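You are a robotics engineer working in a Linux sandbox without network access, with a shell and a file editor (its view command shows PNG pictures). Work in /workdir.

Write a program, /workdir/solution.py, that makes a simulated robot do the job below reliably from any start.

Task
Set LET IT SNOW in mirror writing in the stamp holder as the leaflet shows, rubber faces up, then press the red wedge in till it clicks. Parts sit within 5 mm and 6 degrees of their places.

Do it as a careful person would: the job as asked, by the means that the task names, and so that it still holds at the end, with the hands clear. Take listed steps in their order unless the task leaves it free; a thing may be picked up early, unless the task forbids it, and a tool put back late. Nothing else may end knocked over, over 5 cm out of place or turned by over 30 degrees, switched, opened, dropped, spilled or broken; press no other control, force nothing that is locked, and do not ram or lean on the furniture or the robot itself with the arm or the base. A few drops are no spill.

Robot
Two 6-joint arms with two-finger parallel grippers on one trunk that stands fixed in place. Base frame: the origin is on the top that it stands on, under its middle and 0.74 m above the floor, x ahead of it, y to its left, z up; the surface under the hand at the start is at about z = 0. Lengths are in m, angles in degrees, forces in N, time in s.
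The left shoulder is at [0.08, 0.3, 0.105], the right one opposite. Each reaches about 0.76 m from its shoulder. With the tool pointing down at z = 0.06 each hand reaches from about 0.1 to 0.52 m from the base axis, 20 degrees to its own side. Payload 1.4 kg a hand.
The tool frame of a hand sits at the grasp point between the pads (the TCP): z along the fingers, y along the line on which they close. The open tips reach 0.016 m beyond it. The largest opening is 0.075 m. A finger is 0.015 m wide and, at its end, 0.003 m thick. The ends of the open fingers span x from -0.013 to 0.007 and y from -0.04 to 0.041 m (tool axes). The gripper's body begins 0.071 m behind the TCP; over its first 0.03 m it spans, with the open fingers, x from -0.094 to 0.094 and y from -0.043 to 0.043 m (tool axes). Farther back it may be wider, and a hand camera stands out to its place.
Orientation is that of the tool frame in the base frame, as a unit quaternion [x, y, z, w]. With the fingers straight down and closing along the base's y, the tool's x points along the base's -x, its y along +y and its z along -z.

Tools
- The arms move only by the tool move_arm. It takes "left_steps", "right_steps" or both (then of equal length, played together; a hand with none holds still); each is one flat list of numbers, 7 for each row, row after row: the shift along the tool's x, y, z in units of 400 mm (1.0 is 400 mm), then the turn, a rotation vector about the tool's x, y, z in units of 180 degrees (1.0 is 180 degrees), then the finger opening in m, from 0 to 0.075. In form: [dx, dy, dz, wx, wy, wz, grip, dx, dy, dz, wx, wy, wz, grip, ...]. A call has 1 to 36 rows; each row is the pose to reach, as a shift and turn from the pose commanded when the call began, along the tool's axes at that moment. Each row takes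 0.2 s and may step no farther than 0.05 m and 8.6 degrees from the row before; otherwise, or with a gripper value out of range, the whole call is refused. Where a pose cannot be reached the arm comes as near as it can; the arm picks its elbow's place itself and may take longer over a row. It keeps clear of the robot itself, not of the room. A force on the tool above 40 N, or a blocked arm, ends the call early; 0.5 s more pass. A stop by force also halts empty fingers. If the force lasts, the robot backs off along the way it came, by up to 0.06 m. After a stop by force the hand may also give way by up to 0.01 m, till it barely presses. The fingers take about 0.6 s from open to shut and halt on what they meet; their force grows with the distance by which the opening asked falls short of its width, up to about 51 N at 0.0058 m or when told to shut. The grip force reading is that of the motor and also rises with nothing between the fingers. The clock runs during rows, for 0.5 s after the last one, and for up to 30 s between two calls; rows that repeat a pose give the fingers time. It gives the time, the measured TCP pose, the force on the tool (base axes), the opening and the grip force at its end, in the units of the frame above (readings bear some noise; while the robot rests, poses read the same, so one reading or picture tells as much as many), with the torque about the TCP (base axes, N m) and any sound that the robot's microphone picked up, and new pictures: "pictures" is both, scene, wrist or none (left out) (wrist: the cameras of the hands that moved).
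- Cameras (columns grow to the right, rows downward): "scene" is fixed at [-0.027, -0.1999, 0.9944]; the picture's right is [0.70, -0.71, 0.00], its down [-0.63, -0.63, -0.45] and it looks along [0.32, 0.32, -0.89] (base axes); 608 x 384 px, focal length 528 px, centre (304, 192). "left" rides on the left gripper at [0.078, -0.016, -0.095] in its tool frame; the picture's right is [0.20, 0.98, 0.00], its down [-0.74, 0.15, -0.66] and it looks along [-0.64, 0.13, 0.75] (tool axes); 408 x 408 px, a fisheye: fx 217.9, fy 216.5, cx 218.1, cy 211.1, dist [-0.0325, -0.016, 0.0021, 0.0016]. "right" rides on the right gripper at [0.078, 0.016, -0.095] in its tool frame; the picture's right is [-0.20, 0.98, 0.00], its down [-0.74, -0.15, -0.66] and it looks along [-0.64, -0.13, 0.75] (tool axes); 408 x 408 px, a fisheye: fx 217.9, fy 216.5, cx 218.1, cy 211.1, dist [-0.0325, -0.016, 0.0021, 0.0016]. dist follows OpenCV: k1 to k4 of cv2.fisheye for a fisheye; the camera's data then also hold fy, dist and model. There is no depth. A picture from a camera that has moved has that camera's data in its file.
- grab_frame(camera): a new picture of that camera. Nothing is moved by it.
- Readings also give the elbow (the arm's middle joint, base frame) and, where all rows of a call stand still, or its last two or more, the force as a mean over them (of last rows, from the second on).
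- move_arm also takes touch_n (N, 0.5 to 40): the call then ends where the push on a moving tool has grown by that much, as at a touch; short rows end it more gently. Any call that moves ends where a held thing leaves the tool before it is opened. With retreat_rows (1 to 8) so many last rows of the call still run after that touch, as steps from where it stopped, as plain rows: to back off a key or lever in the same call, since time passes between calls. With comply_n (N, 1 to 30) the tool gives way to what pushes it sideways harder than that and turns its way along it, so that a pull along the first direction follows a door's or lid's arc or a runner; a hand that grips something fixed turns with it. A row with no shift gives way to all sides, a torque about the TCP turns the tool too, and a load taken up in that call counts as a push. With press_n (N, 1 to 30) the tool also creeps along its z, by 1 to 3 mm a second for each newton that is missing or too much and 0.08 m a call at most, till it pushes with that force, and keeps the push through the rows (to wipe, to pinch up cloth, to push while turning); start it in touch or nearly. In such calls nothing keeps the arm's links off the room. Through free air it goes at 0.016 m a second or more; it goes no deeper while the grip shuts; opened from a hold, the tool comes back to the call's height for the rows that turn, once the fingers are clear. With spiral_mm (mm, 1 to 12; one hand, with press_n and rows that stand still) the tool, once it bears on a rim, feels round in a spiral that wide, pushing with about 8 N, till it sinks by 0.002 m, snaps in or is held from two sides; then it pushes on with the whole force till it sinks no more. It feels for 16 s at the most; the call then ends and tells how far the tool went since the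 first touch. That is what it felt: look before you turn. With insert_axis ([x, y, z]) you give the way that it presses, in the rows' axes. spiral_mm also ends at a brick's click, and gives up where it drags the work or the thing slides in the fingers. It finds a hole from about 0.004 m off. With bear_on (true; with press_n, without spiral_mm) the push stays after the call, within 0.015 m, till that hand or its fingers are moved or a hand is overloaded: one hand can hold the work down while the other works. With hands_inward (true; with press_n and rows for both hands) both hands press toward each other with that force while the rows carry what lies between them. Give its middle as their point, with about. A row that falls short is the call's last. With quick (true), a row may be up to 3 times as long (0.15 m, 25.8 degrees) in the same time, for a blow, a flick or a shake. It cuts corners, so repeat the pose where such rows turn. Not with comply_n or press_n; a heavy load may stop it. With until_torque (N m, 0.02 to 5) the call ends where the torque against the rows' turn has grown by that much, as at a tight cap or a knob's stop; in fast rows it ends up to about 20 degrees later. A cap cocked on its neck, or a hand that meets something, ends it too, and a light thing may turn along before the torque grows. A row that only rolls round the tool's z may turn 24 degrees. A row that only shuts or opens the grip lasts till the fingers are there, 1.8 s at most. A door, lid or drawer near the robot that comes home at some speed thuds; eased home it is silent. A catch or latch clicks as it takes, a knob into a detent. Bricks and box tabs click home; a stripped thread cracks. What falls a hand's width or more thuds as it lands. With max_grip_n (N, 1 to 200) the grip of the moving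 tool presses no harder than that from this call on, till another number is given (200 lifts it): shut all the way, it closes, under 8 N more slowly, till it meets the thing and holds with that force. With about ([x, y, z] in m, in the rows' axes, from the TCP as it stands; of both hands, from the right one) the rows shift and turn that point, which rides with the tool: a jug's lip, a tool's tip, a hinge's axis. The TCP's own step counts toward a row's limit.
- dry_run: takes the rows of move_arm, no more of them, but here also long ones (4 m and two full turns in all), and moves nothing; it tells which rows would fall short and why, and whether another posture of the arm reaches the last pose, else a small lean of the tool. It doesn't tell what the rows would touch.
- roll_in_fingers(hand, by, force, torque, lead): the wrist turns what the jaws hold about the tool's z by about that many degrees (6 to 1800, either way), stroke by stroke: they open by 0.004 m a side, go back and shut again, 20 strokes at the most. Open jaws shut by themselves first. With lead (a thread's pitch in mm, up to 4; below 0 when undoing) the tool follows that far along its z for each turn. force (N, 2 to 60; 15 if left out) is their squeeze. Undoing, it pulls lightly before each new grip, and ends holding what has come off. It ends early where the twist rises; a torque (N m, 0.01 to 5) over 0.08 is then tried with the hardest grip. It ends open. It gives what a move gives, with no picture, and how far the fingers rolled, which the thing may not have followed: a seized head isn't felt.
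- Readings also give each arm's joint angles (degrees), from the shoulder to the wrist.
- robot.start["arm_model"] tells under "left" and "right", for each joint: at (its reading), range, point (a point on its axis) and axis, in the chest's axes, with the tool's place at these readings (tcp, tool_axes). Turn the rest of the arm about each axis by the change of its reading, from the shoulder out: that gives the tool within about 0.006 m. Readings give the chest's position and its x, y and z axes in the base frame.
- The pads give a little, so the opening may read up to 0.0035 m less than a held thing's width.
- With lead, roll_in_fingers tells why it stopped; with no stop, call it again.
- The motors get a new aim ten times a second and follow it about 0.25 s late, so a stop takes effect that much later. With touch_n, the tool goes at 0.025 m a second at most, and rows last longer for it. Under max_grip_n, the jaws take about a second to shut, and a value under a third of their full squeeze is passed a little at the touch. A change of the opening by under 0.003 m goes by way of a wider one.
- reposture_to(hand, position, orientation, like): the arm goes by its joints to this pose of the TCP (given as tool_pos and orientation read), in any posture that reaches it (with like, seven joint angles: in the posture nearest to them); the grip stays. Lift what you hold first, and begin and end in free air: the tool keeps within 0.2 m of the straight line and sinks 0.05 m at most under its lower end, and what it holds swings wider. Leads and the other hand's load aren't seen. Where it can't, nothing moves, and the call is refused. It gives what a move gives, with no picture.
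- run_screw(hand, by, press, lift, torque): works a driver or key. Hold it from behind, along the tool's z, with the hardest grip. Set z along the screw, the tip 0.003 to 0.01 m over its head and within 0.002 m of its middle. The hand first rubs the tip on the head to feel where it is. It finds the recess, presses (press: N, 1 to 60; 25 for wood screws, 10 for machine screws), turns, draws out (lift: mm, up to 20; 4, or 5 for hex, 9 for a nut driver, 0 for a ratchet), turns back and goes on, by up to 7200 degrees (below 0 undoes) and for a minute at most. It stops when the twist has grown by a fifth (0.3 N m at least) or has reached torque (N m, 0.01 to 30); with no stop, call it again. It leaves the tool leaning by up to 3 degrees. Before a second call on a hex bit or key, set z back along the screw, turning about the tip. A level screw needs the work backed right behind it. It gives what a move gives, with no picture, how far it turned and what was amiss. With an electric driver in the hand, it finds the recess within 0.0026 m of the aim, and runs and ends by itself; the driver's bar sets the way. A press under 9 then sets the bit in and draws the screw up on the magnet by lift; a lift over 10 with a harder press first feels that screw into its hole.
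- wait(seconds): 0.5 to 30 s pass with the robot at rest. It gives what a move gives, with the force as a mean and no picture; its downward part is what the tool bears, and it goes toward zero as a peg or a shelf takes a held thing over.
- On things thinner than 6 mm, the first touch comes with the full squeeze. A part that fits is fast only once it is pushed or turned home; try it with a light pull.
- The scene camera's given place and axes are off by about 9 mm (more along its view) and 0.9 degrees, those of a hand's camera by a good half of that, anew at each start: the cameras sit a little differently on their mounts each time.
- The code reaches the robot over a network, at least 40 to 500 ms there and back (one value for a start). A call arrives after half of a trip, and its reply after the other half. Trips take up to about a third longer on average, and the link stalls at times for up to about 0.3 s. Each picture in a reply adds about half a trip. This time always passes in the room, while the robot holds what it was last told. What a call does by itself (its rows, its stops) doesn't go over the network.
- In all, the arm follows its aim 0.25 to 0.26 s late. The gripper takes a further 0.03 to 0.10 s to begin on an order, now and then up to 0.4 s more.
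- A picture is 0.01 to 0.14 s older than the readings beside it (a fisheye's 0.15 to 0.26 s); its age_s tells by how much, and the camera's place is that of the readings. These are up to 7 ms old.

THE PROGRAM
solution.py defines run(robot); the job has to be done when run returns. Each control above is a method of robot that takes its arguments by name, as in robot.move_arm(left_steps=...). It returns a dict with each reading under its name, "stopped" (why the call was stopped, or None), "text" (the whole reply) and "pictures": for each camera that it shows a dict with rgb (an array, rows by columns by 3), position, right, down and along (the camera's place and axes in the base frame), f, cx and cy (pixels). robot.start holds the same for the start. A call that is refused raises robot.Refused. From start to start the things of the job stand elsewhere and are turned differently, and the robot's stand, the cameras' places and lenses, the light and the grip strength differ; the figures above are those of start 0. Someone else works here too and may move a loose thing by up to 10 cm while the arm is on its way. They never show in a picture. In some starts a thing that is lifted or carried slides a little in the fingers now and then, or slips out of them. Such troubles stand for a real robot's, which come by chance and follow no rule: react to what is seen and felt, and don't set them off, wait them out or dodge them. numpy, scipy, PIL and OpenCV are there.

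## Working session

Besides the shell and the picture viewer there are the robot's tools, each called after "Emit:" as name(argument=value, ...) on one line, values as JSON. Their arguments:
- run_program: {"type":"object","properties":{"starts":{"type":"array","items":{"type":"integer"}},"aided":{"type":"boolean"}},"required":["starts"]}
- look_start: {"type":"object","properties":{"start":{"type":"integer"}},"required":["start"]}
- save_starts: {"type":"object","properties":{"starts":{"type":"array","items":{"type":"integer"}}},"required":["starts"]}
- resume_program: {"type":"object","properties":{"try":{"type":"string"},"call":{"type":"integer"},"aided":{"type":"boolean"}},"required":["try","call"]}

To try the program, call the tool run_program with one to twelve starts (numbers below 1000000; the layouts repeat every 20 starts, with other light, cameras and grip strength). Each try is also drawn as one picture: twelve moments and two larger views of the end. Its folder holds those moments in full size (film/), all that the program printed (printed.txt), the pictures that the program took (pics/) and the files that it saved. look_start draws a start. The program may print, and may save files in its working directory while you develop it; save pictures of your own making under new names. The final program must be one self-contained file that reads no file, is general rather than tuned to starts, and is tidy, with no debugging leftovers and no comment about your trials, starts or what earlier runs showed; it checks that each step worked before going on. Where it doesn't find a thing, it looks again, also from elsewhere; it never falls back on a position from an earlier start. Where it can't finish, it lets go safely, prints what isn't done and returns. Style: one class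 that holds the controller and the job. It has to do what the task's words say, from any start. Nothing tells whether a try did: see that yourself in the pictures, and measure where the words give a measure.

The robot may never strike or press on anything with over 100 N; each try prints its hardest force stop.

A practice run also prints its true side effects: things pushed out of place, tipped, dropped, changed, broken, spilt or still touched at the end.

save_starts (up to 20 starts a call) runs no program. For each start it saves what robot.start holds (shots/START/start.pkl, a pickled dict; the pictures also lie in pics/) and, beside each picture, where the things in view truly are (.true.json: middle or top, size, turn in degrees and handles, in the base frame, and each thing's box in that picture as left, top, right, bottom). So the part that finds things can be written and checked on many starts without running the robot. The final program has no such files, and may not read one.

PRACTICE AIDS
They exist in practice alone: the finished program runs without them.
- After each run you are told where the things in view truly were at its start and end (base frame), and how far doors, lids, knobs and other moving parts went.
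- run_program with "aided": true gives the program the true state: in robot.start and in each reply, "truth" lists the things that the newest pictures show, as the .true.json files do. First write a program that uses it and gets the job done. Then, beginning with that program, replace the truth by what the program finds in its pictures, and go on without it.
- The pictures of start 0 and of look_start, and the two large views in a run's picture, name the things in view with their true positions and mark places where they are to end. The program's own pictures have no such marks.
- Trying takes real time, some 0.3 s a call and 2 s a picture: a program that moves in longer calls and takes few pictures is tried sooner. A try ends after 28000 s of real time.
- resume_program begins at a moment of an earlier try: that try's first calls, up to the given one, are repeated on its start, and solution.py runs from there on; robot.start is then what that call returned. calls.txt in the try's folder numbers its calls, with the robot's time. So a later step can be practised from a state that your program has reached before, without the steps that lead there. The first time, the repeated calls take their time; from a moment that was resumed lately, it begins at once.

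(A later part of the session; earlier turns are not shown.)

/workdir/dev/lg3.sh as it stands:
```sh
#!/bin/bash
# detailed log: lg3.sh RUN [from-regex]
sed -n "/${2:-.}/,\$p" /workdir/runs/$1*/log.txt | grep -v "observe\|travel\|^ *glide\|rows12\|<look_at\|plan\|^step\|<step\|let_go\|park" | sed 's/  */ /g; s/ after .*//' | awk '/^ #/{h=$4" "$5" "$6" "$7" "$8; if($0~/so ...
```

```bash
cd /workdir/dev; sed -n 445,462p p8_job.py; for d in ../runs/03[5-7]* ../runs/040*; do echo "== $d"; grep -n "sound\|^ *press\|^ *insert.* 11$\|^ *finish" $d/log.txt | sed 's/  */ /g' | cut -c1-100 | tail -6; done 2>/dev/null | head -150
```

```text
    # -------- handling

    def holding(self, arm):
        """Whether the part is still between the fingers; if not, it is given up as dropped."""
        if arm.held and self.width(arm) < arm.held.width - 5.5 * MM:
            self.last_seen, arm.held = hand_pose(arm)[:3, 3], None
        return arm.held is not None

    def pick(self, part, move):
        """Looks at the part from just above, grips it and lifts it."""
        arm, grasp = move.arm, move.grasp
        self.last_seen = part.T[:3, 3]
        arm.opening = grasp.width + 2 * move.slack
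        if not self.travel(arm, self.above(arm, move.start @ grasp.T)):
            return False
        self.observe(arm)
        if not any(p is part for p in self.parts) or self.holder is None:
            return False
== ../runs/035_start201
2327: insert left 11
2378: press wedge@[112.3 -60.4 37. ]/-1/up1.00
2402: #563 t1789.1 r rows1 F[ 0. -0. 8.] w0.0 g41 sound snap
2410:finish
== ../runs/035_start211
2148: insert right 11
2424: insert left 11
2480: press wedge@[-66.7 -49.1 37. ]/178/up1.00
2504: #640 t1611.2 l rows2 F[0. 0. 2.] w0.0 g40 sound snap
2515:finish
== ../runs/035_start213
1046: insert right 11
1078: #287 t683.7 r rows2 F[-1. -2. -0.] w34.1 g0 sound snap
1089:finish
== ../runs/035_start215
1325: insert left 11
1377: press wedge@[113.3 -59.8 37. ]/0/up1.00
1404: #377 t829.5 l rows1 F[ 2. -1. 11.] w0.0 g40 sound snap
1412:finish
== ../runs/035_start218
1079: insert right 11
1139: press wedge@[112. -59. 37.]/-3/up1.00
1166: #319 t734.5 l rows2 F[ 1. -1. 2.] w0.0 g42 sound snap
1177:finish
== ../runs/035_start219
1733: insert left 11
1790: press wedge@[-205.4 -121.5 37. ]/-167/up1.00
1820: #460 t1289.4 l rows2 F[0. 1. 7.] w0.0 g40 sound snap
1831:finish
== ../runs/036_start300
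1066: insert right 11
1123: press wedge@[ -53.1 -184.8 30.7]/-170/up0.99
1150: #312 t807.6 l rows2 F[1. 0. 3.] w0.0 g36 sound snap
1162:finish
== ../runs/036_start302
1155: insert right 11
1200: press wedge@[112.1 -60. 37. ]/3/up1.00
1218: #333 t720.4 r rows2 F[0. 0. 2.] w0.0 g38 sound snap
1229:finish
== ../runs/036_start305
1146: insert left 11
1191: press wedge@[111.9 -60.8 37. ]/1/up1.00
1212: #326 t786.6 l rows1 F[0. 1. 6.] w0.0 g40 sound snap
1220:finish
== ../runs/036_start309
1120: insert right 11
1178: press wedge@[-57. -8.4 36.1]/80/up1.00
1200: #335 t731.7 l rows2 F[ 0. -1. 7.] w0.0 g39 sound snap
1211:finish
== ../runs/036_start314
1160: insert left 11
1217: press wedge@[110.8 -59.8 37. ]/2/up1.00
1244: #344 t757.0 l rows1 F[ 3. -1. 11.] w0.0 g41 sound snap
1252:finish
== ../runs/036_start317
1012: insert left 11
1057: press wedge@[111.6 -60.2 37. ]/-2/up1.00
1081: #293 t647.2 r rows1 F[ 2. 2. 10.] w0.0 g46 sound snap
1089:finish
== ../runs/037_start401
1263: insert left 11
1308: press wedge@[111.7 -59.9 37. ]/-2/up1.00
1332: #358 t937.7 r rows1 F[2. 0. 9.] w0.0 g44 sound snap
1340:finish
== ../runs/037_start403
1180: insert left 11
1237: press wedge@[ 94.5 -109.3 37. ]/-13/up1.00
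1261: #338 t822.5 r rows1 F[ 1. 0. 10.] w0.0 g43 sound snap
1269:finish
== ../runs/037_start404
1255: insert right 11
1309: press wedge@[ 14.6 -74.6 37. ]/-10/up1.00
1333: #366 t873.7 l rows1 F[ 1. -0. 8.] w0.0 g43 sound snap
1341:finish
== ../runs/037_start407
1655: insert left 11
1709: press wedge@[-22.8 -78.2 35.9]/18/up1.00
1733: #465 t1133.9 l rows2 F[ 2. -0. 8.] w0.0 g44 sound snap
1745:finish
== ../runs/037_start408
1399: insert left 11
1428: #373 t916.1 l rows2 F[ 1. -0. 3.] w23.0 g56 sound snap
1442:finish
== ../runs/037_start412
1292: insert left 11
1337: press wedge@[113.1 -59.9 37. ]/-1/up1.00
1358: #361 t851.7 l rows1 F[ 2. -1. 10.] w0.0 g44 sound snap
1366:finish
== ../runs/037_start416
1081: insert left 11
1128: press wedge@[-109.3 -59.8 37.7]/146/up1.00
1149: #315 t745.5 l rows1 F[ 2. -1. 17.] w0.0 g37 sound snap
1157:finish
== ../runs/037_start418
1446: insert right 11
1497: press wedge@[112.1 -58.8 37. ]/-2/up1.00
1518: #401 t877.9 l rows2 F[ 0. -0. 3.] w0.0 g40 sound snap
1529:finish
== ../runs/040_start5100
1041: insert left 11
1267: insert left 11
1489: insert left 11
1527: #402 t952.1 l rows2 F[-0. -9. 11.] w23.0 g46 sound snap
1530: #403 t953.3 l rows2 F[-1. 0. 1.] w34.1 g0 sound pop
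1541:finish
== ../runs/040_start5221
1226: insert left 11
1271: press wedge@[112. -60.3 37. ]/1/up1.00
1292: #347 t1000.1 r rows2 F[0. 0. 2.] w0.0 g44 sound snap
1303:finish
== ../runs/040_start5343
1113: insert left 11
1158: press wedge@[ 93.7 -109.4 37. ]/-12/up1.00
1179: #319 t825.3 r rows2 F[0. 1. 7.] w0.0 g42 sound snap
1190:finish
== ../runs/040_start5608
1428: insert left 11
1461: #387 t971.0 l rows2 F[ 1. 0. -0.] w34.0 g0 sound snap
1472:finish
== ../runs/040_start5729
1408: insert right 11
1479: press wedge@[-57.3 -7.3 36.6]/81/up1.00
1507: #414 t858.5 l rows2 F[-0. -0. 5.] w0.0 g42 sound snap
1518:finish
```

```bash
cd /workdir/dev; grep -n "" ../runs/040_start5100/log.txt | tail -95 | sed 's/  */ /g' | cut -c1-190; ls ../runs/040_start5100 ../runs/040_start5100/film | grep -v state
```

```text
1482: <glide [ 0.1 -0.7 0.1] 0.0s miss -0.0 0.8 -0.1 -0.7 0.5 0.5
1483: glide left [-47.2 -87.2 43.8]
1484: #389 t929.6 l rows5 F[-1. 0. 0.] w36.0 g0 
1485: <glide [-0.2 -0.1 -0.1] 0.0s miss 0.3 0.2 0.2 -0.5 0.6 0.5
1486: #390 t930.8 l rows2 F[1. 1. 4.] w23.0 g45 
1487: #391 t932.2 l rows4 F[-0. 0. -1.] w23.0 g46 
1488: <pick True 0.5s 
1489: insert left 11
1490: travel left [ -68.3 -189.9 102.7]
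1491: #392 t937.7 l rows24 F[-0. -1. 1.] w23.0 g46 
1492: <travel True 0.0s 
1493: observe left
1494: #393 t939.0 l rows3 F[ 1. -1. -1.] w23.0 g46 
1495: view93 call#393 located1 surprise -1.3 0.4 0.5 -0.1 0.2 -0.6 after -0.3 0.0 0.1 0.1 0.1 -0.0
1496: <observe view93 0.3s 
1497: known HAWONS*TI*TEL | HELD sure1 moved[-0.0 0.0 0.0 0.0 0.0 0.0] wedge e[-0. 1.2 -0.5] 3.9 tilt4
1498: TRUE holder [ 57.3 -156. 19. ] -166.0 E[70.9 1.7 13. ]-1/7 L[91.5 1.4 12. ]0/7
1499: glide left [ -68.6 -191.7 80.6] 0.015
1500: #394 t942.6 l rows13 F[ 1. -2. 0.] w23.0 g46 
1501: <glide [ 0.7 0.4 -0.4] 0.0s miss -0.5 -0.3 0.4 -0.2 0.4 0.4
1502: glide left [ -68.6 -191.7 68.6]
1503: #395 t944.0 l rows4 F[0. 1. 0.] w23.0 g46 
1504: <glide [ 0.7 0.6 -1.7] 0.0s miss -0.6 -0.5 1.7 -0.2 0.3 0.4
1505: observe left
1506: #396 t945.3 l rows3 F[-1. 0. 0.] w23.0 g46 
1507: view94 call#396 located1 surprise -0.2 0.2 -0.9 -0.1 0.1 0.1 after -0.2 -0.0 -0.1 -0.1 0.1 0.1
1508: <observe view94 0.4s 
1509: known HAWONS*TI*TEL | HELD sure1 moved[-0.0 0.0 0.0 0.0 -0.0 -0.0] wedge e[-0.2 1.1 -0. ] 3.2 tilt4
1510: TRUE holder [ 57.3 -156. 19. ] -166.0 L[91.5 1.4 12. ]0/7 wedge[113.8 3.7 32. ]-3/4
1511: glide left [ -68.3 -190.2 52.7] 0.003
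1512: #397 t947.6 l rows6 F[0. 1. 1.] w23.0 g46 
1513: <glide [ 0.9 0.3 -2.5] 0.0s miss -0.7 -0.2 2.3 -0.1 0.8 0.4
1514: glide left [ -71.7 -191. 52.6] 0.002
1515: #398 t948.6 l rows2 F[ 1. -3. 1.] w23.0 g46 
1516: <glide [-2.7 -0.6 1.1] 0.0s miss 2.8 0.6 -1.1 0.2 0.1 0.5
1517: glide left [ -71.7 -191. 52.6] 0.002
1518: #399 t949.4 l rows1 F[ 2. -4. 2.] w23.0 g46 
1519: <glide [-2.6 -0.9 1.4] 0.0s miss 2.6 0.9 -1.4 0.3 -0.3 0.5
1520: glide left [ -71.7 -191. 52.6] 0.002
1521: #400 t950.3 l rows1 F[ 0. -5. 3.] w23.0 g46 
1522: <glide [-2.3 -0.9 2.2] 0.0s miss 2.1 0.8 -2.1 0.5 -0.8 0.6
1523: glide left [ -71.7 -191. 52.6] 0.002
1524: #401 t951.1 l rows1 F[ 1. -6. 6.] w23.0 g46 
1525: <glide [-2.3 -1. 3.1] 0.0s miss 2.0 1.0 -3.0 0.6 -1.0 0.7
1526: glide left [ -70.7 -190.5 49.6] 0.002
1527: #402 t952.1 l rows2 F[-0. -9. 11.] w23.0 g46 sound snap
1528: <glide [-1.3 -0.8 1.2] 0.0s miss 1.1 0.8 -1.1 0.7 -1.1 0.7
1529: let_go left 0.005
1530: #403 t953.3 l rows2 F[-1. 0. 1.] w34.1 g0 sound pop
1531: #404 t954.2 l rows3 F[ 0. 0. -1.] w34.1 g0 
1532: observe left
1533: #405 t955.4 l rows3 F[ 1. -2. -0.] w34.1 g0 
1534: view95 call#405 located1 surprise -0.8 -0.1 0.5 0.1 0.0 -0.0 after -0.2 0.0 0.1 0.1 0.0 -0.0
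1535: <observe view95 0.2s 
1536: known HAWONS*TI*TELw | wedge e[-0.7 0.6 -0.1] 3.0 tilt7
1537: TRUE holder [ 57.3 -156. 19. ] -166.0 L[91.5 1.4 12. ]0/7 wedge[112.1 1. 12. ]-2/7
1538: <let_go None 0.2s 
1539: <insert True 1.1s 
1540:<step None 1.9s 
1541:finish
1542: inspect_line
1543: look_at [ 139. -138.1 42.5] 0.15
1544: travel right [168.2 -94.9 82.5]
1545: park left
1546: #406 t956.5 l rows3 F[ 1. -2. -0.] w34.1 g0 
1547: <park False 0.1s 
1548: #407 t959.5 r rows11 F[-1. -2. -1.] w75.0 g0 
1549: <travel True 0.2s 
1550: observe right
1551: #408 t960.7 r rows3 F[-2. -2. 0.] w75.0 g0 
1552: view96 call#408 located1 surprise -2.5 0.1 -0.1 0.2 -0.1 -1.0 after -0.0 0.1 0.1 0.1 0.0 -0.0
1553: <observe view96 1.5s 
1554: known HAWONSTELw | N e[ 0.5 0.9 -0.2] -0.3 tilt7 ; S e[0.2 0.8 0.1] -2.3 tilt7 ; holder e[-0. 0.3 0.3] -0.5 tilt7
1555: TRUE holder [ 57.3 -156. 19. ] -166.0 L[91.5 1.4 12. ]0/7 wedge[112.1 1. 12. ]-2/7
1556: <look_at view96 1.7s 
1557: look_at [ 56.9 -157.7 39.2] 0.15
1558: travel right [ 25.3 -98.7 90.5]
1559: #409 t963.4 r rows5 F[-1. -1. -1.] w75.0 g0 
1560: <travel True 0.0s 
1561: observe right
1562: #410 t964.6 r rows3 F[-2. -1. -1.] w75.0 g0 
1563: view97 call#410 located1 surprise 0.2 0.5 0.2 0.0 0.0 -0.1 after 0.2 0.1 0.1 -0.0 -0.0 -0.1
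1564: <observe view97 1.4s 
1565: known HAWO | W e[ 2.8 1.4 -14. ] -1.8 tilt7 ; O e[ 0.9 0.1 -13. ] -0.8 tilt7
1566: TRUE holder [ 57.3 -156. 19. ] -166.0 L[91.5 1.4 12. ]0/7 wedge[112.1 1. 12. ]-2/7
1567: <look_at view97 1.5s 
1568: <inspect_line None 3.2s 
1569: park left
1570: #411 t966.9 l rows3 F[-0. -1. -1.] w34.1 g0 
1571: #412 t967.8 l rows18 F[ 0. -1. -0.] w34.1 g0 
1572: <park True 0.1s 
1573: park right
1574: #413 t969.0 r rows15 F[1. 0. 0.] w75.0 g0 
1575: <park True 0.0s 
1576:<finish None 3.3s 
../runs/040_start5100:
calls.txt
film
film.png
frames.pkl
log.txt
pics
printed.txt
solution.py

../runs/040_start5100/film:
00_0s.png
01_32s.png
02_100s.png
03_125s.png
04_182s.png
05_229s.png
06_318s.png
07_397s.png
08_549s.png
09_690s.png
10_904s.png
11_969s.png
```

```bash
cd /workdir/dev; ls ../runs/040_start5100/pics | tail -6; grep -c "<park False" ../runs/03[5-7]*/log.txt ../runs/040*/log.txt | grep -v ":0"; cat p6_arm.py | sed -n 1,176p
```

```text
455_left.json
455_left.png
458_right.json
458_right.png
460_right.json
460_right.png
../runs/040_start5100/log.txt:1

# ---------------------------------------------------------------- arms

JOINTS = [0, 1, 3, 4, 5, 6]
STRETCHED = np.array([[0, 0, 90, 0, 90, 0.0]])
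DOWN = np.diag([-1.0, 1.0, -1.0])
# What is calibrated: the arm's stand and the camera's mount (m, rad), and for each joint
# its zero, gain, sag and backlash (degrees). DRIFT is how far each may wander between pictures.
DOUBT = np.r_[[0.015, 0.015, 0.005], [0.02] * 3, [0.007] * 3, [0.012] * 3, [2.0] * 6, [0.7] * 6, [3.0] * 6, [0.06] * 6]
DRIFT = np.r_[[0.0002] * 3, [0.0] * 9, [0.04] * 6, [0.0] * 18]
BACKLASH = np.array([0.13, 0.05, 0.03, 0.1, 0.13, 0.16])
FRICTION = np.array([0.2, 0.0, 0.0, 0.0, 0.52, 0.55])


def tool_reading(reply, side):
    return pose(Rotation.from_quat(reply[side + "_orientation"]).as_matrix(), reply[side + "_tool_pos"])


def make_arm(side, start, base):
    """One arm. Its readings are taken about its foot, and base is the pose of the robot."""
    data = start["arm_model"][side]
    at, limits, points, axes = [np.array(data[key], float)[JOINTS] for key in ("at", "range", "point", "axis")]
    foot = (points[0] + start["chest position"]) * (1, 1, 0)
    origin = np.array(start["chest position"]) - foot
    tool = pose(Rotation.from_matrix(np.array(data["tool_axes"]).T).as_matrix(), data["tcp"] + origin)
    mount = inverse(tool_reading(start, side)) @ make_view(start["pictures"][side]).T
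    arm = Record(side=side, at=at, limits=limits, points=points + origin, axes=unit(axes), tool=tool, foot=foot,
                 stand=shifted(base, base[:3, :3] @ foot), mount=mount, hand=inverse(mount),
                 errors=np.r_[np.zeros(30), -BACKLASH], covariance=np.diag(DOUBT ** 2), play=np.zeros(6),
                 aim=shifted(tool_reading(start, side), -foot), trim=np.zeros(3), opening=0.075, held=None, lost=0)
    (arm.rest,), (points,), (axes,) = chain(arm, STRETCHED)
    arm.bends = np.vstack([points[1:4, ::2], (points[4, 0], points[5, 2])]) @ (1, 1j)
    arm.wrist = apply(inverse(arm.rest), np.array([points[4, 0], 0, points[5, 2]]))
    arm.signs = np.sign([axes[0, 2], 1, 1, 1, axes[4, 2], axes[5, 0]])
    arm.q = solve(arm, arm.aim[None])[0]
    return arm


def chain(arm, q):
    """Tool poses, and points and axes of the joints, for rows of joint angles."""
    T, points, axes = np.eye(4), [], []
    for point, axis, angles in zip(arm.points, arm.axes, (q - arm.at).T):
        link = np.tile(np.eye(4), (len(q), 1, 1))
        link[:, :3, :3] = Rotation.from_rotvec(np.outer(angles, axis), degrees=True).as_matrix()
        link[:, :3, 3] = point - link[:, :3, :3] @ point
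        T = T @ link
        points.append(T[:, :3, :3] @ point + T[:, :3, 3])
        axes.append(T[:, :3, :3] @ axis)
    return T @ arm.tool, np.stack(points, 1), np.stack(axes, 1)


def solve(arm, tools):
    """Joint angles for tool poses; the elbow comes out straight where they are too far away."""
    wrist = tools[:, :3, :3] @ arm.wrist + tools[:, :3, 3]
    swing = np.arctan2(wrist[:, 1], wrist[:, 0])
    M = Rotation.from_rotvec(-np.outer(swing, UP)).as_matrix() @ tools[:, :3, :3] @ arm.rest[:3, :3].T
    pitch = np.arctan2(M[:, 0, 0], M[:, 2, 0]) % (2 * np.pi) - np.pi / 2
    yaw, roll = np.arcsin(M[:, 1, 0].clip(-1, 1)), np.arctan2(-M[:, 1, 2], M[:, 1, 1])
    upper, fore, link = np.diff(arm.bends)
    span = np.hypot(wrist[:, 0], wrist[:, 1]) + 1j * wrist[:, 2] - link * np.exp(-1j * pitch) - arm.bends[0]
    cosine = (abs(span) ** 2 - abs(upper) ** 2 - abs(fore) ** 2) / (2 * abs(upper * fore))
    elbow = np.arccos(cosine.clip(-1, 1)) + np.angle(fore / upper)
    shoulder = np.angle((upper + fore * np.exp(-1j * elbow)) / span)
    return STRETCHED + arm.signs * np.degrees(np.c_[swing, shoulder, elbow, pitch - shoulder - elbow, yaw, roll])


def joint_errors(arm, q, play, errors):
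    tools, points, axes = chain(arm, q)
    weight = tools[:, :3, 3] - 0.11 * tools[:, :3, 2] - 0.03 * tools[:, :3, 0]
    load = (np.cross(UP, weight[:, None] - points) * axes).sum(2)
    zero, gain, sag, backlash = errors[12:].reshape(4, 6)
    return zero + gain * (q - arm.at) / 90 + sag * load + backlash * play


def camera_poses(arm, q, play, errors):
    """Where the hand's camera truly is at these joint readings."""
    tools = chain(arm, q + joint_errors(arm, q, play, errors))[0]
    return nudge(arm.stand, errors[:6]) @ tools @ nudge(arm.mount, errors[6:12])


def tool_pose(arm):
    """The tool as the robot reads it."""
    return chain(arm, arm.q[None])[0][0]


def hand_pose(arm):
    return camera_poses(arm, arm.q[None], arm.play, arm.errors)[0] @ arm.hand


def joints_for(arm, hands, play=0.0):
    """The joint readings that truly bring the hand to these poses."""
    stand, hand = nudge(arm.stand, arm.errors[:6]), nudge(arm.mount, arm.errors[6:12]) @ arm.hand
    q = solve(arm, inverse(stand) @ hands @ inverse(hand))
    return q - joint_errors(arm, q - arm.errors[12:18], play, arm.errors)


def leeway(arm, hands):
    """Degrees that the joints have to spare at these hand poses."""
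    q = joints_for(arm, hands)
    return np.minimum(q - arm.limits[:, 0] - (0, 0, 25, 0, 15, 0), arm.limits[:, 1] - q - (0, 0, 10, 0, 15, 0)).min(1)


def within_reach(arm, hand):
    """The pose, leaning outward as little as the arm needs, or None."""
    sideways = unit(np.cross(hand[:3, 3] - arm.stand[:3, 3], UP))
    leaning = np.tile(hand, (25, 1, 1))
    leans_by = Rotation.from_rotvec(np.outer(np.arange(25) * 1.5, sideways), degrees=True)
    leaning[:, :3, :3] = leans_by.as_matrix() @ hand[:3, :3]
    reached = leeway(arm, leaning) > 1
    return leaning[reached.argmax()] if reached.any() else None


def take_reading(arm, tool):
    q = solve(arm, shifted(tool, -arm.foot)[None])[0]
    arm.play, arm.q = np.clip(arm.play + (q - arm.q) / BACKLASH / 1.5, -1, 1), q


def camera_estimate(arm):
    """The camera's expected pose, how that hangs on the errors, and its covariance."""
    steps = np.diag(DOUBT * 1e-3)
    expected, *varied = [camera_poses(arm, arm.q[None], arm.play, arm.errors + s)[0] for s in [0, *steps]]
    rows = np.array([offset(T, expected) for T in varied]).T / steps.diagonal()
    return expected, rows, rows @ arm.covariance @ rows.T + np.diag(np.r_[[0.0003] * 3, [0.002] * 3] ** 2)


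def calibrate(arm, view):
    """Sets the view's true pose from the grid or else from the arm, and learns from the difference."""
    arm.covariance = arm.covariance + np.diag(DRIFT ** 2)
    view.T, rows, spread = camera_estimate(arm)
    found = locate_on_grid(view, np.sqrt(spread[0, 0] + spread[1, 1]) + 2 * MM)
    miss = offset(view.T if found is None else found, view.T)
    view.located = found is not None and (miss @ np.linalg.solve(spread, miss) < 250 or arm.lost >= 2)
    if view.located:
        if arm.lost >= 2:
            arm.covariance = arm.covariance + np.diag(DOUBT ** 2) / 10
            _, rows, spread = camera_estimate(arm)
        gain = arm.covariance @ rows.T @ np.linalg.inv(spread)
        arm.errors, arm.covariance = arm.errors + gain @ miss, arm.covariance - gain @ spread @ gain.T
        view.T, arm.lost = found, 0
    elif found is not None:
        arm.lost += 1


def find_fingers(arm, views):
    """Sets the hand's pose in its camera's frame from the fingers in the pictures."""
    sights = [(Record(**{**vars(view), "T": arm.mount, "fingers": []}), hand_model(view.width)) for view in views]
    shifts = lattice(*[np.arange(-18, 18.1, 1.5) * MM] * 3).reshape(-1, 3)
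    score = sum(edge_score(view, shape, pose(), shifts)[0] for view, shape in sights[:4])
    found = fit(sights, pose(None, shifts[score.argmax()]), freedom((5, 5, 5), (0.3, 0.3, 0.3)), reach=3)
    if found.edges > 0.25:
        arm.hand = inverse(arm.mount) @ found.T


def hand_outline(opening):
    """Points on the fingers, and on the body and camera of the hand."""
    inner = along([(6.6, 0, -11), (6, 0, 16), (-7, 0, 16), (-26, 0, -11)], 3)
    outer = along([(6.6, 7.4, -11), (6, 2.6, 16), (-7, 2.6, 16), (-26, 5, -11)], 3)
    root = np.vstack([along(line, 8) for line in ([(6.6, 7.4, -11), (7, 20, -42), (-66, 20, -45), (-26, 5, -11)],
                                                  [(7, 0, -11), (7, 0, -42), (-66, 0, -43), (-26, 0, -11)])])
    finger = np.vstack([inner, outer, root]) + (0, opening / MM / 2, 0)
    body = lattice(np.linspace(-96, 8, 7), np.linspace(-45, 45, 7), (-53, -110, -170, -230)).reshape(-1, 3)
    camera = lattice((70, 85, 100), (-30, -10, 10, 30), (-91, -120)).reshape(-1, 3)
    return np.vstack([finger, finger * (1, -1, 1)]) * MM, np.vstack([body, camera]) * MM


def between(A, B, stride):
    """Evenly spaced poses that lead from A to B, each within a row's reach of the one before."""
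    distance, angle = gap(B, A)
    n = int(max(distance / stride, angle / 8)) + 1
    return [nudge(A, offset(B, A) * (i + 1) / n) for i in range(n)]


def tremor(arm, tool):
    """Poses of a fine sideways tremor that dies away, after which the joints do not stick short of their aim."""
    swing = np.r_[np.linspace(3.0, 1.0, 10), 0] * (-1) ** np.arange(11)
    return list(chain(arm, solve(arm, tool[None]) + np.outer(swing, FRICTION))[0])
```

View /workdir/runs/040_start5100/film.png

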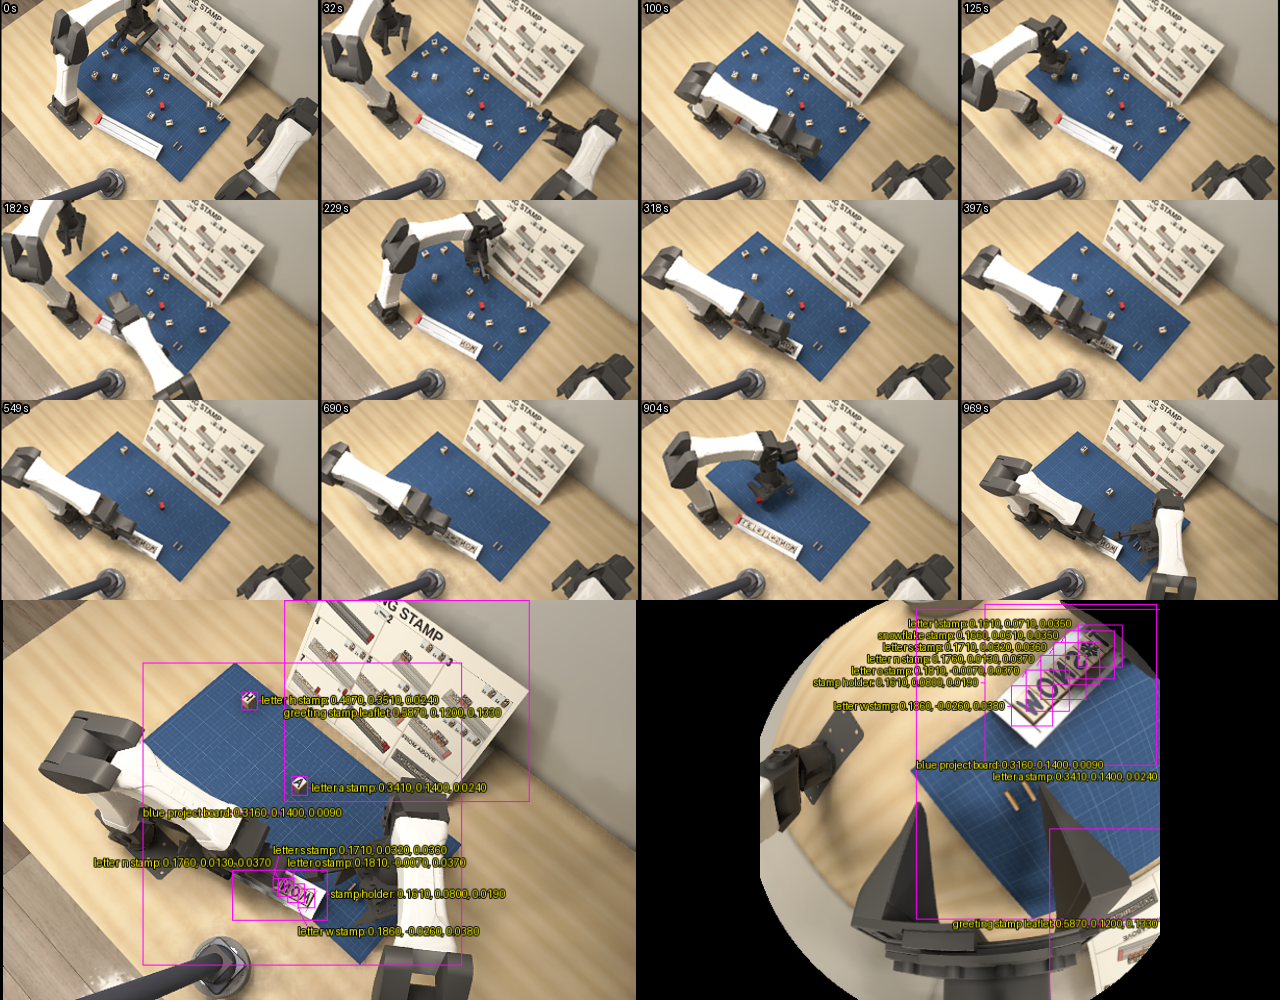

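```bash
cd /workdir/dev; tail -12 ../runs/040_start5100/calls.txt | cut -c1-420; cat ../runs/040_start5100/printed.txt; ls ../runs/040_start5100/*.pkl | tail -3; cat rs.sh; cat m2.py | head -30
```

```text
402 952.1 s move_arm
403 953.3 s move_arm
404 954.2 s move_arm
405 955.4 s move_arm
406 956.5 s move_arm
407 959.5 s move_arm
408 960.7 s move_arm
409 963.4 s move_arm
410 964.6 s move_arm
411 966.9 s move_arm
412 967.8 s move_arm
413 969.0 s move_arm
Not done. Not seen in place: W, O, N, S, *, T, I, *, T, E, L, wedge - wedge locked: True
t 969.0 calls 413 pics 97 cpu 136
../runs/040_start5100/state40.pkl
../runs/040_start5100/state58.pkl
../runs/040_start5100/state84.pkl
#!/bin/bash
# rs.sh RUN CALL STEPS : build a solution that resumes from a saved state
cd /workdir/dev
cat > m2.py <<EOF
def dev_main(job,spy):
    restore(job,spy,'$(ls -d /workdir/runs/$1*)/state$2.pkl')
    for _ in range($3):
        if job.locked: return job.finish()
        job.step()
EOF
cat p[0-9]_*.py t2.py m2.py > ../solution.py
def dev_main(job,spy):
    restore(job,spy,'/workdir/runs/025_start5/state302.pkl')
    for _ in range(6):
        if job.locked: return job.finish()
        job.step()
```

```bash
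cd /workdir/dev; ./lg3.sh 040_start5100 "insert left 11" | head -150 | cut -c1-130
```

```text
 insert left 11
 view63 call#283 located1 surprise -1.0 0.3 0.7 0.3 -0.2 -0.2
 known HAWONS*TI*TEL | HELD sure1 moved[0.0 0.0 -0.0 0.0 0.0 0.0] wedge e[0.2 0.8 0.5] 1.2 tilt6
 TRUE holder [ 57.3 -156. 19. ] -166.0 E[70.9 1.7 13. ]-1/7 L[91.5 1.4 12. ]0/7
   g 1.6 0.2 2.7 0.2 rows13 F[-0. 0. -1.] w23.1
   g 1.7 0.2 4.3 -0.0 rows4 F[-0. 1. 0.] w23.1
   g 1.5 0.4 0.0 -0.1 rows4 F[-0. 1. 0.] w23.1
   g -0.5 0.1 1.9 0.1 rows4 F[-0. -1. 0.] w23.0
 view64 call#288 located1 surprise 0.1 -0.0 0.3 -0.1 -0.2 0.0
 known HAWONS*TI*TEL | HELD sure1 moved[0.0 0.0 0.0 -0.0 0.0 0.0] wedge e[0.2 0.1 0.4] 0.6 tilt7
 TRUE holder [ 57.3 -156. 19. ] -166.0 L[91.5 1.4 12. ]0/7 wedge[112.6 3. 33. ]-1/7
   g -0.4 -1.7 16.5 0.0 rows6 F[0. 0. 0.] w23.0
   g 0.8 -0.9 15.5 -0.2 rows13 F[-0. -1. 0.] w23.0
   g -1.4 -1.7 16.7 0.2 rows4 F[-0. 0. 0.] w23.0
 view65 call#292 located1 surprise 0.7 -0.0 0.1 -0.0 -0.2 -0.1
 known HAWONS*TI*TEL | HELD sure1 moved[0.0 0.0 0.0 0.0 -0.0 -0.0] wedge e[-0.1 0.3 0.9] 0.6 tilt7
 TRUE holder [ 57.3 -156. 19. ] -166.0 E[70.9 1.7 13. ]-1/7 L[91.5 1.4 12. ]0/7
   g 1.0 -1.6 15.4 -0.2 rows3 F[0. 0. 1.] w23.0
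   g -1.3 -2.1 16.8 0.0 rows4 F[0. 0. 1.] w23.0
 view66 call#295 located1 surprise 0.3 0.3 -0.3 -0.0 -0.1 0.1
 known HAWONS*TI*TEL | HELD sure1 moved[-0.0 0.0 0.0 0.0 -0.0 -0.0] wedge e[-0.4 0.3 0.6] 0.6 tilt7
 TRUE holder [ 57.3 -156. 19. ] -166.0 E[70.9 1.7 13. ]-1/7 L[91.5 1.4 12. ]0/7
   g 0.4 -1.6 14.9 -0.1 rows3 F[0. 0. 0.] w23.0
   g -1.7 -2.2 16.8 0.1 rows4 F[-1. 0. 1.] w23.0
 view67 call#298 located1 surprise 0.4 0.2 -0.3 0.0 -0.2 -0.1
 known HAWONS*TI*TEL | HELD sure1 moved[-0.0 0.0 0.0 0.0 -0.0 0.0] wedge e[ 0.2 -0. 0.7] 0.5 tilt7
 TRUE holder [ 57.3 -156. 19. ] -166.0 E[70.9 1.7 13. ]-1/7 L[91.5 1.4 12. ]0/7
   g 0.7 -1.2 15.0 -0.1 rows3 F[-1. -0. 0.] w23.0
   g -1.7 -1.2 17.0 0.2 rows4 F[0. 1. 0.] w23.0
 view68 call#301 located1 surprise 0.7 0.0 -0.3 0.0 -0.0 -0.1
 known HAWONS*TI*TEL | HELD sure1 moved[0.0 -0.0 -0.0 0.0 0.0 -0.0] wedge e[0.5 0.9 0.8] 0.8 tilt7
 TRUE holder [ 57.3 -156. 19. ] -166.0 E[70.9 1.7 13. ]-1/7 L[91.5 1.4 12. ]0/7
   g 0.6 -1.3 15.0 -0.1 rows3 F[ 1. -1. 1.]
   g -0.9 -1.9 17.0 0.2 rows4 F[ 1. -0. 1.]
 view69 call#304 located1 surprise -0.1 -0.1 -0.2 -0.0 0.0 -0.1
 known HAWONS*TI*TEL | HELD sure1 moved[-0.0 0.0 0.0 0.0 0.0 0.0] wedge e[-0.5 0.1 0.9] 0.6 tilt6
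 TRUE holder [ 57.3 -156. 19. ] -166.0 E[70.9 1.7 13. ]-1/7 L[91.5 1.4 12. ]0/7
   g 0.7 -1.2 15.2 -0.2 rows3 F[-0. -1. 0.] w23.0
   g -1.6 -2.0 17.4 0.2 rows4 F[-0. -0. 0.] w23.0
 <insert False 3.1s 
 set_aside left
 view70 call#308 located1 surprise -1.7 -0.3 0.9 -0.1 0.4 0.2
 known HAWONS*TI*TEL | HELD sure1 moved[0.0 0.0 0.0 -0.0 -0.0 0.0] wedge e[0.1 0.6 0.5] 0.3 tilt7
 TRUE holder [ 57.3 -156. 19. ] -166.0 E[70.9 1.7 13. ]-1/7 L[91.5 1.4 12. ]0/7
 put_down left [-60. -80. 25.] 0.006
 view71 call#311 located1 surprise 0.2 -0.0 -0.7 -0.2 -0.2 0.9
 known HAWONS*TI*TEL | HELD sure1 moved[-0.0 0.0 0.0 0.0 -0.0 -0.0] wedge e[ 0. 0.2 -0.3] 0.8 tilt0
 TRUE holder [ 57.3 -156. 19. ] -166.0 E[70.9 1.7 13. ]-1/7 L[91.5 1.4 12. ]0/7
   g -0.9 0.7 -0.4 0.5 rows14 F[ 2. -0. -0.]
   g -1.0 0.0 1.2 0.4 rows4 F[-1. 0. 2.] w23.0
   g -1.1 -0.2 0.5 0.4 rows3 F[0. 0. 1.] w23.0
 view72 call#317 located1 surprise -0.7 -1.8 0.8 -0.3 0.0 0.1
 known HAWONS*TI*TELw | holder e[-0.6 0.1 0.1] -0.3 tilt7
 TRUE holder [ 57.3 -156. 19. ] -166.0 E[70.9 1.7 13. ]-1/7 L[91.5 1.4 12. ]0/7
 <put_down True 0.8s 
 <set_aside None 1.4s 
 examine wedge@[-61.3 -79.4 25. ]/-31/up1.00
 look_at [-61.3 -79.4 25. ] 0.17 [-335.3 -564. -754.6]
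 view73 call#320 located1 surprise 1.4 -0.4 -0.1 -0.1 -0.2 0.3
 known HAWONS*TI*TEL | 
 TRUE holder [ 57.3 -156. 19. ] -166.0 E[70.9 1.7 13. ]-1/7 L[91.5 1.4 12. ]0/7
 look_at [-61.3 -79.4 25. ] 0.17 [ 335.3 564. -754.6]
 view74 call#323 located1 surprise 2.2 1.3 0.3 0.3 -0.2 -0.4
 known HAWONS*TI*TEL | T e[ 0.8 0.5 -0.7] -0.2 tilt7 ; holder e[-0.1 0.2 0.1] -0.3 tilt7
 TRUE holder [ 57.3 -156. 19. ] -166.0 E[70.9 1.7 13. ]-1/7 L[91.5 1.4 12. ]0/7
 look_at [-61.3 -79.4 25. ] 0.17 [-564. 335.3 -754.6]
 view75 call#325 located1 surprise -1.2 0.9 0.1 0.4 0.2 1.4
 known HAWONS*TI*TEL | E e[ 0.2 0.1 -0.8] 1.7 tilt7 ; holder e[-0.8 -0.2 0. ] -0.2 tilt7
 TRUE holder [ 57.3 -156. 19. ] -166.0 E[70.9 1.7 13. ]-1/7 L[91.5 1.4 12. ]0/7
 look_at [-61.3 -79.4 25. ] 0.17 [ 564. -335.3 -754.6]
 view76 call#327 located1 surprise 1.8 -0.6 -0.0 0.2 -0.3 -1.2
 known HAWONS*TI*TEL | 
 TRUE holder [ 57.3 -156. 19. ] -166.0 E[70.9 1.7 13. ]-1/7 L[91.5 1.4 12. ]0/7
 <examine None 16.2s 
 pick wedge@[-61.1 -79.2 25. ]/149/up1.00 move(left c3.28 w24 slot11 to[ -53. -184.])
 view77 call#329 located1 surprise -0.3 0.1 -0.2 -0.2 0.1 1.1
 known HAWONS*TI*TELw | wedge e[ 0.3 1. -0. ] 0.3 tilt0 ; holder e[-0.6 -0. 0.3] -0.3 tilt7
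 TRUE holder [ 57.3 -156. 19. ] -166.0 E[70.9 1.7 13. ]-1/7 L[91.5 1.4 12. ]0/7
   g -0.5 0.0 0.1 0.4 rows3 F[ 2. -0. 0.]
   g -1.0 -1.3 1.4 0.4 rows4 F[-0. -0. 0.] w36.0
   g 0.5 2.4 -1.1 0.3 rows4 F[-0. -0. 0.] w36.0
   g -0.4 0.5 0.5 0.5 rows4 F[-0. 0. 1.] w36.0
   g -0.4 0.6 1.0 0.4 rows5 F[-1. -1. 1.] w36.0
 <pick True 0.5s 
 insert left 11
 view78 call#338 located1 surprise -1.1 0.3 0.8 -0.1 0.1 -0.5
 known HAWONS*TI*TEL | HELD sure1 moved[-0.0 -0.0 -0.0 -0.0 -0.0 0.0] wedge e[-0.2 0.1 -0.6] 0.8 tilt5
 TRUE holder [ 57.3 -156. 19. ] -166.0 E[70.9 1.7 13. ]-1/7 L[91.5 1.4 12. ]0/7
   g 0.3 -0.1 0.7 0.6 rows13 F[-0. 1. -1.] w23.0
   g -0.1 -0.5 1.3 0.4 rows4 F[1. 0. 0.] w23.0
 view79 call#341 located1 surprise 0.1 0.0 -0.1 -0.2 0.0 0.1
 known HAWONS*TI*TEL | HELD sure1 moved[-0.0 0.0 0.0 0.0 0.0 0.0] wedge e[ 0.1 0.9 -0.6] 0.9 tilt5
 TRUE holder [ 57.3 -156. 19. ] -166.0 L[91.5 1.4 12. ]0/7 wedge[112.9 3.9 33. ]-1/5
   g 0.1 -1.9 16.8 0.4 rows6 F[ 0. -1. 1.]
   g 2.0 -1.7 15.3 0.1 rows13 F[ 1. -1. 0.]
   g -0.3 -2.3 17.2 0.4 rows4 F[-1. 0. 1.] w23.0
 view80 call#345 located1 surprise 0.3 0.2 -0.0 0.0 -0.1 -0.1
 known HAWONS*TI*TEL | HELD sure1 moved[-0.0 0.0 0.0 0.0 -0.0 0.0] wedge e[ 0.2 0.4 -0.5] -0.0 tilt5
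 TRUE holder [ 57.3 -156. 19. ] -166.0 E[70.9 1.7 13. ]-1/7 L[91.5 1.4 12. ]0/7
   g 2.4 -1.2 15.4 0.2 rows3 F[ 0. -1. 0.]
   g -0.2 -1.9 17.5 0.6 rows4 F[ 0. -0. 1.]
 view81 call#348 located1 surprise 0.4 0.2 -0.9 0.1 -0.0 0.1
 known HAWONS*TI*TEL | HELD sure1 moved[0.0 -0.0 0.0 -0.0 0.0 0.0] wedge e[ 0.3 0.8 -0.1] 0.2 tilt5
 TRUE holder [ 57.3 -156. 19. ] -166.0 E[70.9 1.7 13. ]-1/7 L[91.5 1.4 12. ]0/7
   g 1.5 -1.6 15.3 0.3 rows3 F[ 0. -1. 1.]
   g -0.6 -2.3 17.5 0.4 rows4 F[ 1. -1. 0.]
 view82 call#351 located1 surprise 0.2 0.3 -0.4 -0.0 -0.2 -0.0
 known HAWONS*TI*TEL | HELD sure1 moved[-0.0 -0.0 -0.0 0.0 -0.0 -0.0] wedge e[-0.1 0.4 -0.6] 0.9 tilt5
 TRUE holder [ 57.3 -156. 19. ] -166.0 E[70.9 1.7 13. ]-1/7 L[91.5 1.4 12. ]0/7
   g 1.3 -0.9 15.1 0.1 rows3 F[ 1. -0. 1.]
   g -0.3 -1.6 17.9 0.6 rows4 F[ 1. 0. -0.]
 view83 call#354 located1 surprise 0.6 -0.1 -0.6 0.1 -0.2 -0.2
 known HAWONS*TI*TEL | HELD sure1 moved[-0.0 0.0 0.0 -0.0 0.0 0.0] wedge e[ 0.5 0.8 -0.5] 0.1 tilt5
 TRUE holder [ 57.3 -156. 19. ] -166.0 E[70.9 1.7 13. ]-1/7 L[91.5 1.4 12. ]0/7
   g 1.3 -1.3 15.7 0.3 rows3 F[-2. -0. 0.] w23.0
   g -1.1 -2.1 17.5 0.6 rows4 F[-1. -0. -0.] w23.0
 view84 call#357 located1 surprise 0.6 0.3 -0.3 0.1 -0.1 0.1
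 known HAWONS*TI*TEL | HELD sure1 moved[-0.0 0.0 0.0 0.0 -0.0 0.0] wedge e[ 0.5 0.6 -0.5] 0.0 tilt5
 TRUE holder [ 57.3 -156. 19. ] -166.0 E[70.9 1.7 13. ]-1/7 L[91.5 1.4 12. ]0/7
   g 1.3 -1.4 15.3 0.2 rows3 F[-0. -1. 0.] w23.0
   g -0.2 -1.9 17.6 0.8 rows4 F[0. 1. 0.] w23.0
 <insert False 2.5s 
 set_aside left
 view85 call#361 located1 surprise -1.9 -0.5 1.1 -0.0 0.4 0.2
 known HAWONS*TI*TEL | HELD sure1 moved[-0.0 -0.0 0.0 -0.0 0.0 -0.0] wedge e[ 0.4 0.7 -0.7] 0.2 tilt5
 TRUE holder [ 57.3 -156. 19. ] -166.0 E[70.9 1.7 13. ]-1/7 L[91.5 1.4 12. ]0/7
 put_down left [-60. -80. 25.] 0.006
 view86 call#364 located1 surprise 0.2 0.4 -0.7 -0.2 -0.0 0.6
 known HAWONS*TI*TEL | HELD sure1 moved[-0.0 0.0 0.0 0.0 -0.0 0.0] wedge e[-0.2 0.2 -1.6] 0.7 tilt1
 TRUE holder [ 57.3 -156. 19. ] -166.0 E[70.9 1.7 13. ]-1/7 L[91.5 1.4 12. ]0/7
   g -1.9 0.3 -1.3 0.4 rows14 F[0. 1. 0.] w23.0
   g -2.0 -0.4 0.4 0.4 rows4 F[ 0. 0. -0.]
   g -1.9 0.3 0.5 0.4 rows3 F[0. 0. 1.] w23.0
 view87 call#370 located1 surprise -0.4 -1.8 0.9 -0.6 0.2 -0.1
 known HAWONS*TI*TELw | holder e[-0.6 -0.1 0.3] -0.3 tilt7
 TRUE holder [ 57.3 -156. 19. ] -166.0 E[70.9 1.7 13. ]-1/7 L[91.5 1.4 12. ]0/7
 <put_down True 0.9s 
 <set_aside None 1.3s 
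 examine wedge@[-62. -79.4 25. ]/-31/up1.00
 look_at [-62. -79.4 25. ] 0.17 [-333.2 -565.3 -754.6]
 view88 call#374 located1 surprise -0.3 -0.6 -0.1 0.0 0.0 0.4
 known HAWONS*TI*TEL | 
 TRUE holder [ 57.3 -156. 19. ] -166.0 E[70.9 1.7 13. ]-1/7 L[91.5 1.4 12. ]0/7
 look_at [-62. -79.4 25. ] 0.17 [ 333.2 565.3 -754.6]
 view89 call#378 located1 surprise 1.9 1.5 0.8 0.4 -0.3 -0.2
 known HAWONS*TI*TEL | holder e[-0.1 0.2 0.3] -0.3 tilt7
 TRUE holder [ 57.3 -156. 19. ] -166.0 E[70.9 1.7 13. ]-1/7 L[91.5 1.4 12. ]0/7
 look_at [-62. -79.4 25. ] 0.17 [-565.3 333.2 -754.6]
 view90 call#380 located1 surprise -1.1 0.8 -0.2 0.3 0.2 1.3
 known HAWONS*TI*TEL | holder e[-0.6 -0. 0.3] -0.2 tilt7
```

```bash
cd /workdir/dev; ls ../runs/040_start5100/*.pkl | tr '\n' ' ' | sed 's#../runs/040_start5100/##g'; cat p7_plan.py
```

```text
frames.pkl state106.pkl state124.pkl state146.pkl state165.pkl state18.pkl state186.pkl state210.pkl state231.pkl state254.pkl state260.pkl state270.pkl state306.pkl state317.pkl state327.pkl state359.pkl state370.pkl state382.pkl state40.pkl state58.pkl state84.pkl 
# ---------------------------------------------------------------- planning

ORDER = [*LINE, WEDGE]
SPARES = ["A", "H"]
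STOCK = [*LINE, *SPARES]
INNER_END = 120.0 * MM
TIP = np.array([-0.5, 0, 16]) * MM
HALF_TURN = pose(turn("z", 180))
PITCHES = np.arange(-180, 180, 10)
LYING = [turn("x", 90), turn("x", -90), turn("y", 90), turn("y", -90), turn("x", 180)]


def slot_pose(n):
    """The n-th place of the line in the holder's frame."""
    x, _, z = half_size(ORDER[n])
    return pose(None, (INNER_END - x if ORDER[n] == WEDGE else -INNER_END + (2 * n + 1) * x, 0, z))


def twins(part):
    """The poses in which the part looks just the same."""
    return [part.T, part.T @ HALF_TURN] if part.kind == WEDGE or part.kind in [*SAME_UPSIDE_DOWN] else [part.T]


def grasps_for(kind, retreat):
    """Ways to hold a part, as hand poses in its frame, drawn back by the retreat. Those that keep
    the fingers above the rails and off the stamp before it are fit for the holder."""
    size, grasps = half_size(kind), []
    blade = along([(6.6, 0, -11), (6, 0, 16), (-7, 0, 16), (-26, 0, -11)], 1) * MM - TIP
    for frame, pitch in itertools.product([*turn("z", [[0], [90], [180], [270]]), *LYING[:2]], PITCHES):
        R = frame @ DOWN @ turn("y", pitch)
        axis = np.abs(R[:, 1]).argmax()
        across, upright, tip = axis == 1, abs(pitch) <= 30 and axis < 2, 3 * MM * UP
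        if upright:
            outline = blade @ R.T
            tip = 5 * MM * R[:, 2] * (1, 1, 0) - (outline[:, 2].min() - 1.5 * MM) * UP
            overhang = -size[0] + 1.5 * MM - (outline + tip)[(outline + tip)[:, 2] < 13.5 * MM, 0].min()
            tip[0] += max(overhang, 0) * across
        elif abs(pitch) > 100 or axis == 2:
            tip = np.zeros(3)
        grasps.append(Record(T=pose(R, tip - R @ (TIP + retreat * UP)), width=2 * size[axis], for_holder=across and upright,
                             cost=(0.15, 0, 0.5)[axis] + 25 * abs(tip[0] - 5 * MM * R[0, 2]) * upright))
    return grasps


def near_trunk(arm, hands):
    """Whether the wrist or the fingers come so near the robot itself that it may refuse to go there."""
    local = inverse(arm.stand) @ hands
    return (local[..., 0, :3] @ arm.wrist + local[..., 0, 3] < 0.02) | (local[..., 0, 3] < 0.06)


def handling_costs(arms, grasps, places):
    """The cost of each arm and grasp at each place; infinite where the hand cannot get there."""
    hands = places @ np.array([g.T for g in grasps])[:, None]
    tilt = np.degrees(np.arccos(-hands[..., 2, 2].clip(-1, 1)))
    possible = (tilt < 58) & (np.abs(hands[..., 2, 1]) < 0.75) & (hands[..., 2, 0] < 0.68)
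    costs = np.full((len(arms), *tilt.shape), np.inf)
    for arm, cost in zip(arms, costs):
        room = np.minimum(leeway(arm, hands[possible]) - 3, leeway(arm, pose(None, 0.028 * UP) @ hands[possible]))
        cost[possible] = np.where(room > 0, (tilt[possible] / 70) ** 2 + 0.25 * np.exp(-np.abs(room) / 4), np.inf)
        cost += near_trunk(arm, hands)
    return (costs + np.array([g.cost for g in grasps])[:, None]).reshape(-1, len(places))


def cheapest_moves(take, give, final, may_lean):
    """The cheapest moves from place 0 to one with a finite final cost: the total, and for each move
    the place and grasp of taking and the place and grasp of giving. Where it may lean, a part can
    be set down one step of pitch off, from which it rocks upright."""
    rows = np.arange(len(take))
    steps = rows - rows % len(PITCHES) + (rows + np.array([[0], [1], [-1]])) % len(PITCHES)
    to_go, stages = final, []
    for _ in range(5):
        level, leaning = give + to_go, give + np.where(may_lean, to_go + 0.6, np.inf)
        arrivals = np.array([level.argmin(1), *leaning.argmin(1)[steps[1:]]])
        endings = np.array([level.min(1), *leaning.min(1)[steps[1:]]])
        total = take + 1 + endings.min(0)[:, None]
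        stages.append((total.argmin(0), steps[endings.argmin(0), rows], arrivals[endings.argmin(0), rows]))
        to_go = np.minimum(final, total.min(0))
    moves, place = [], 0
    for taking, giving, arrival in reversed(stages):
        row = taking[place]
        moves.append((place, row, arrival[row], giving[row]))
        place = arrival[row]
        if np.isfinite(final[place]):
            break
    return total[:, 0].min(), moves
```

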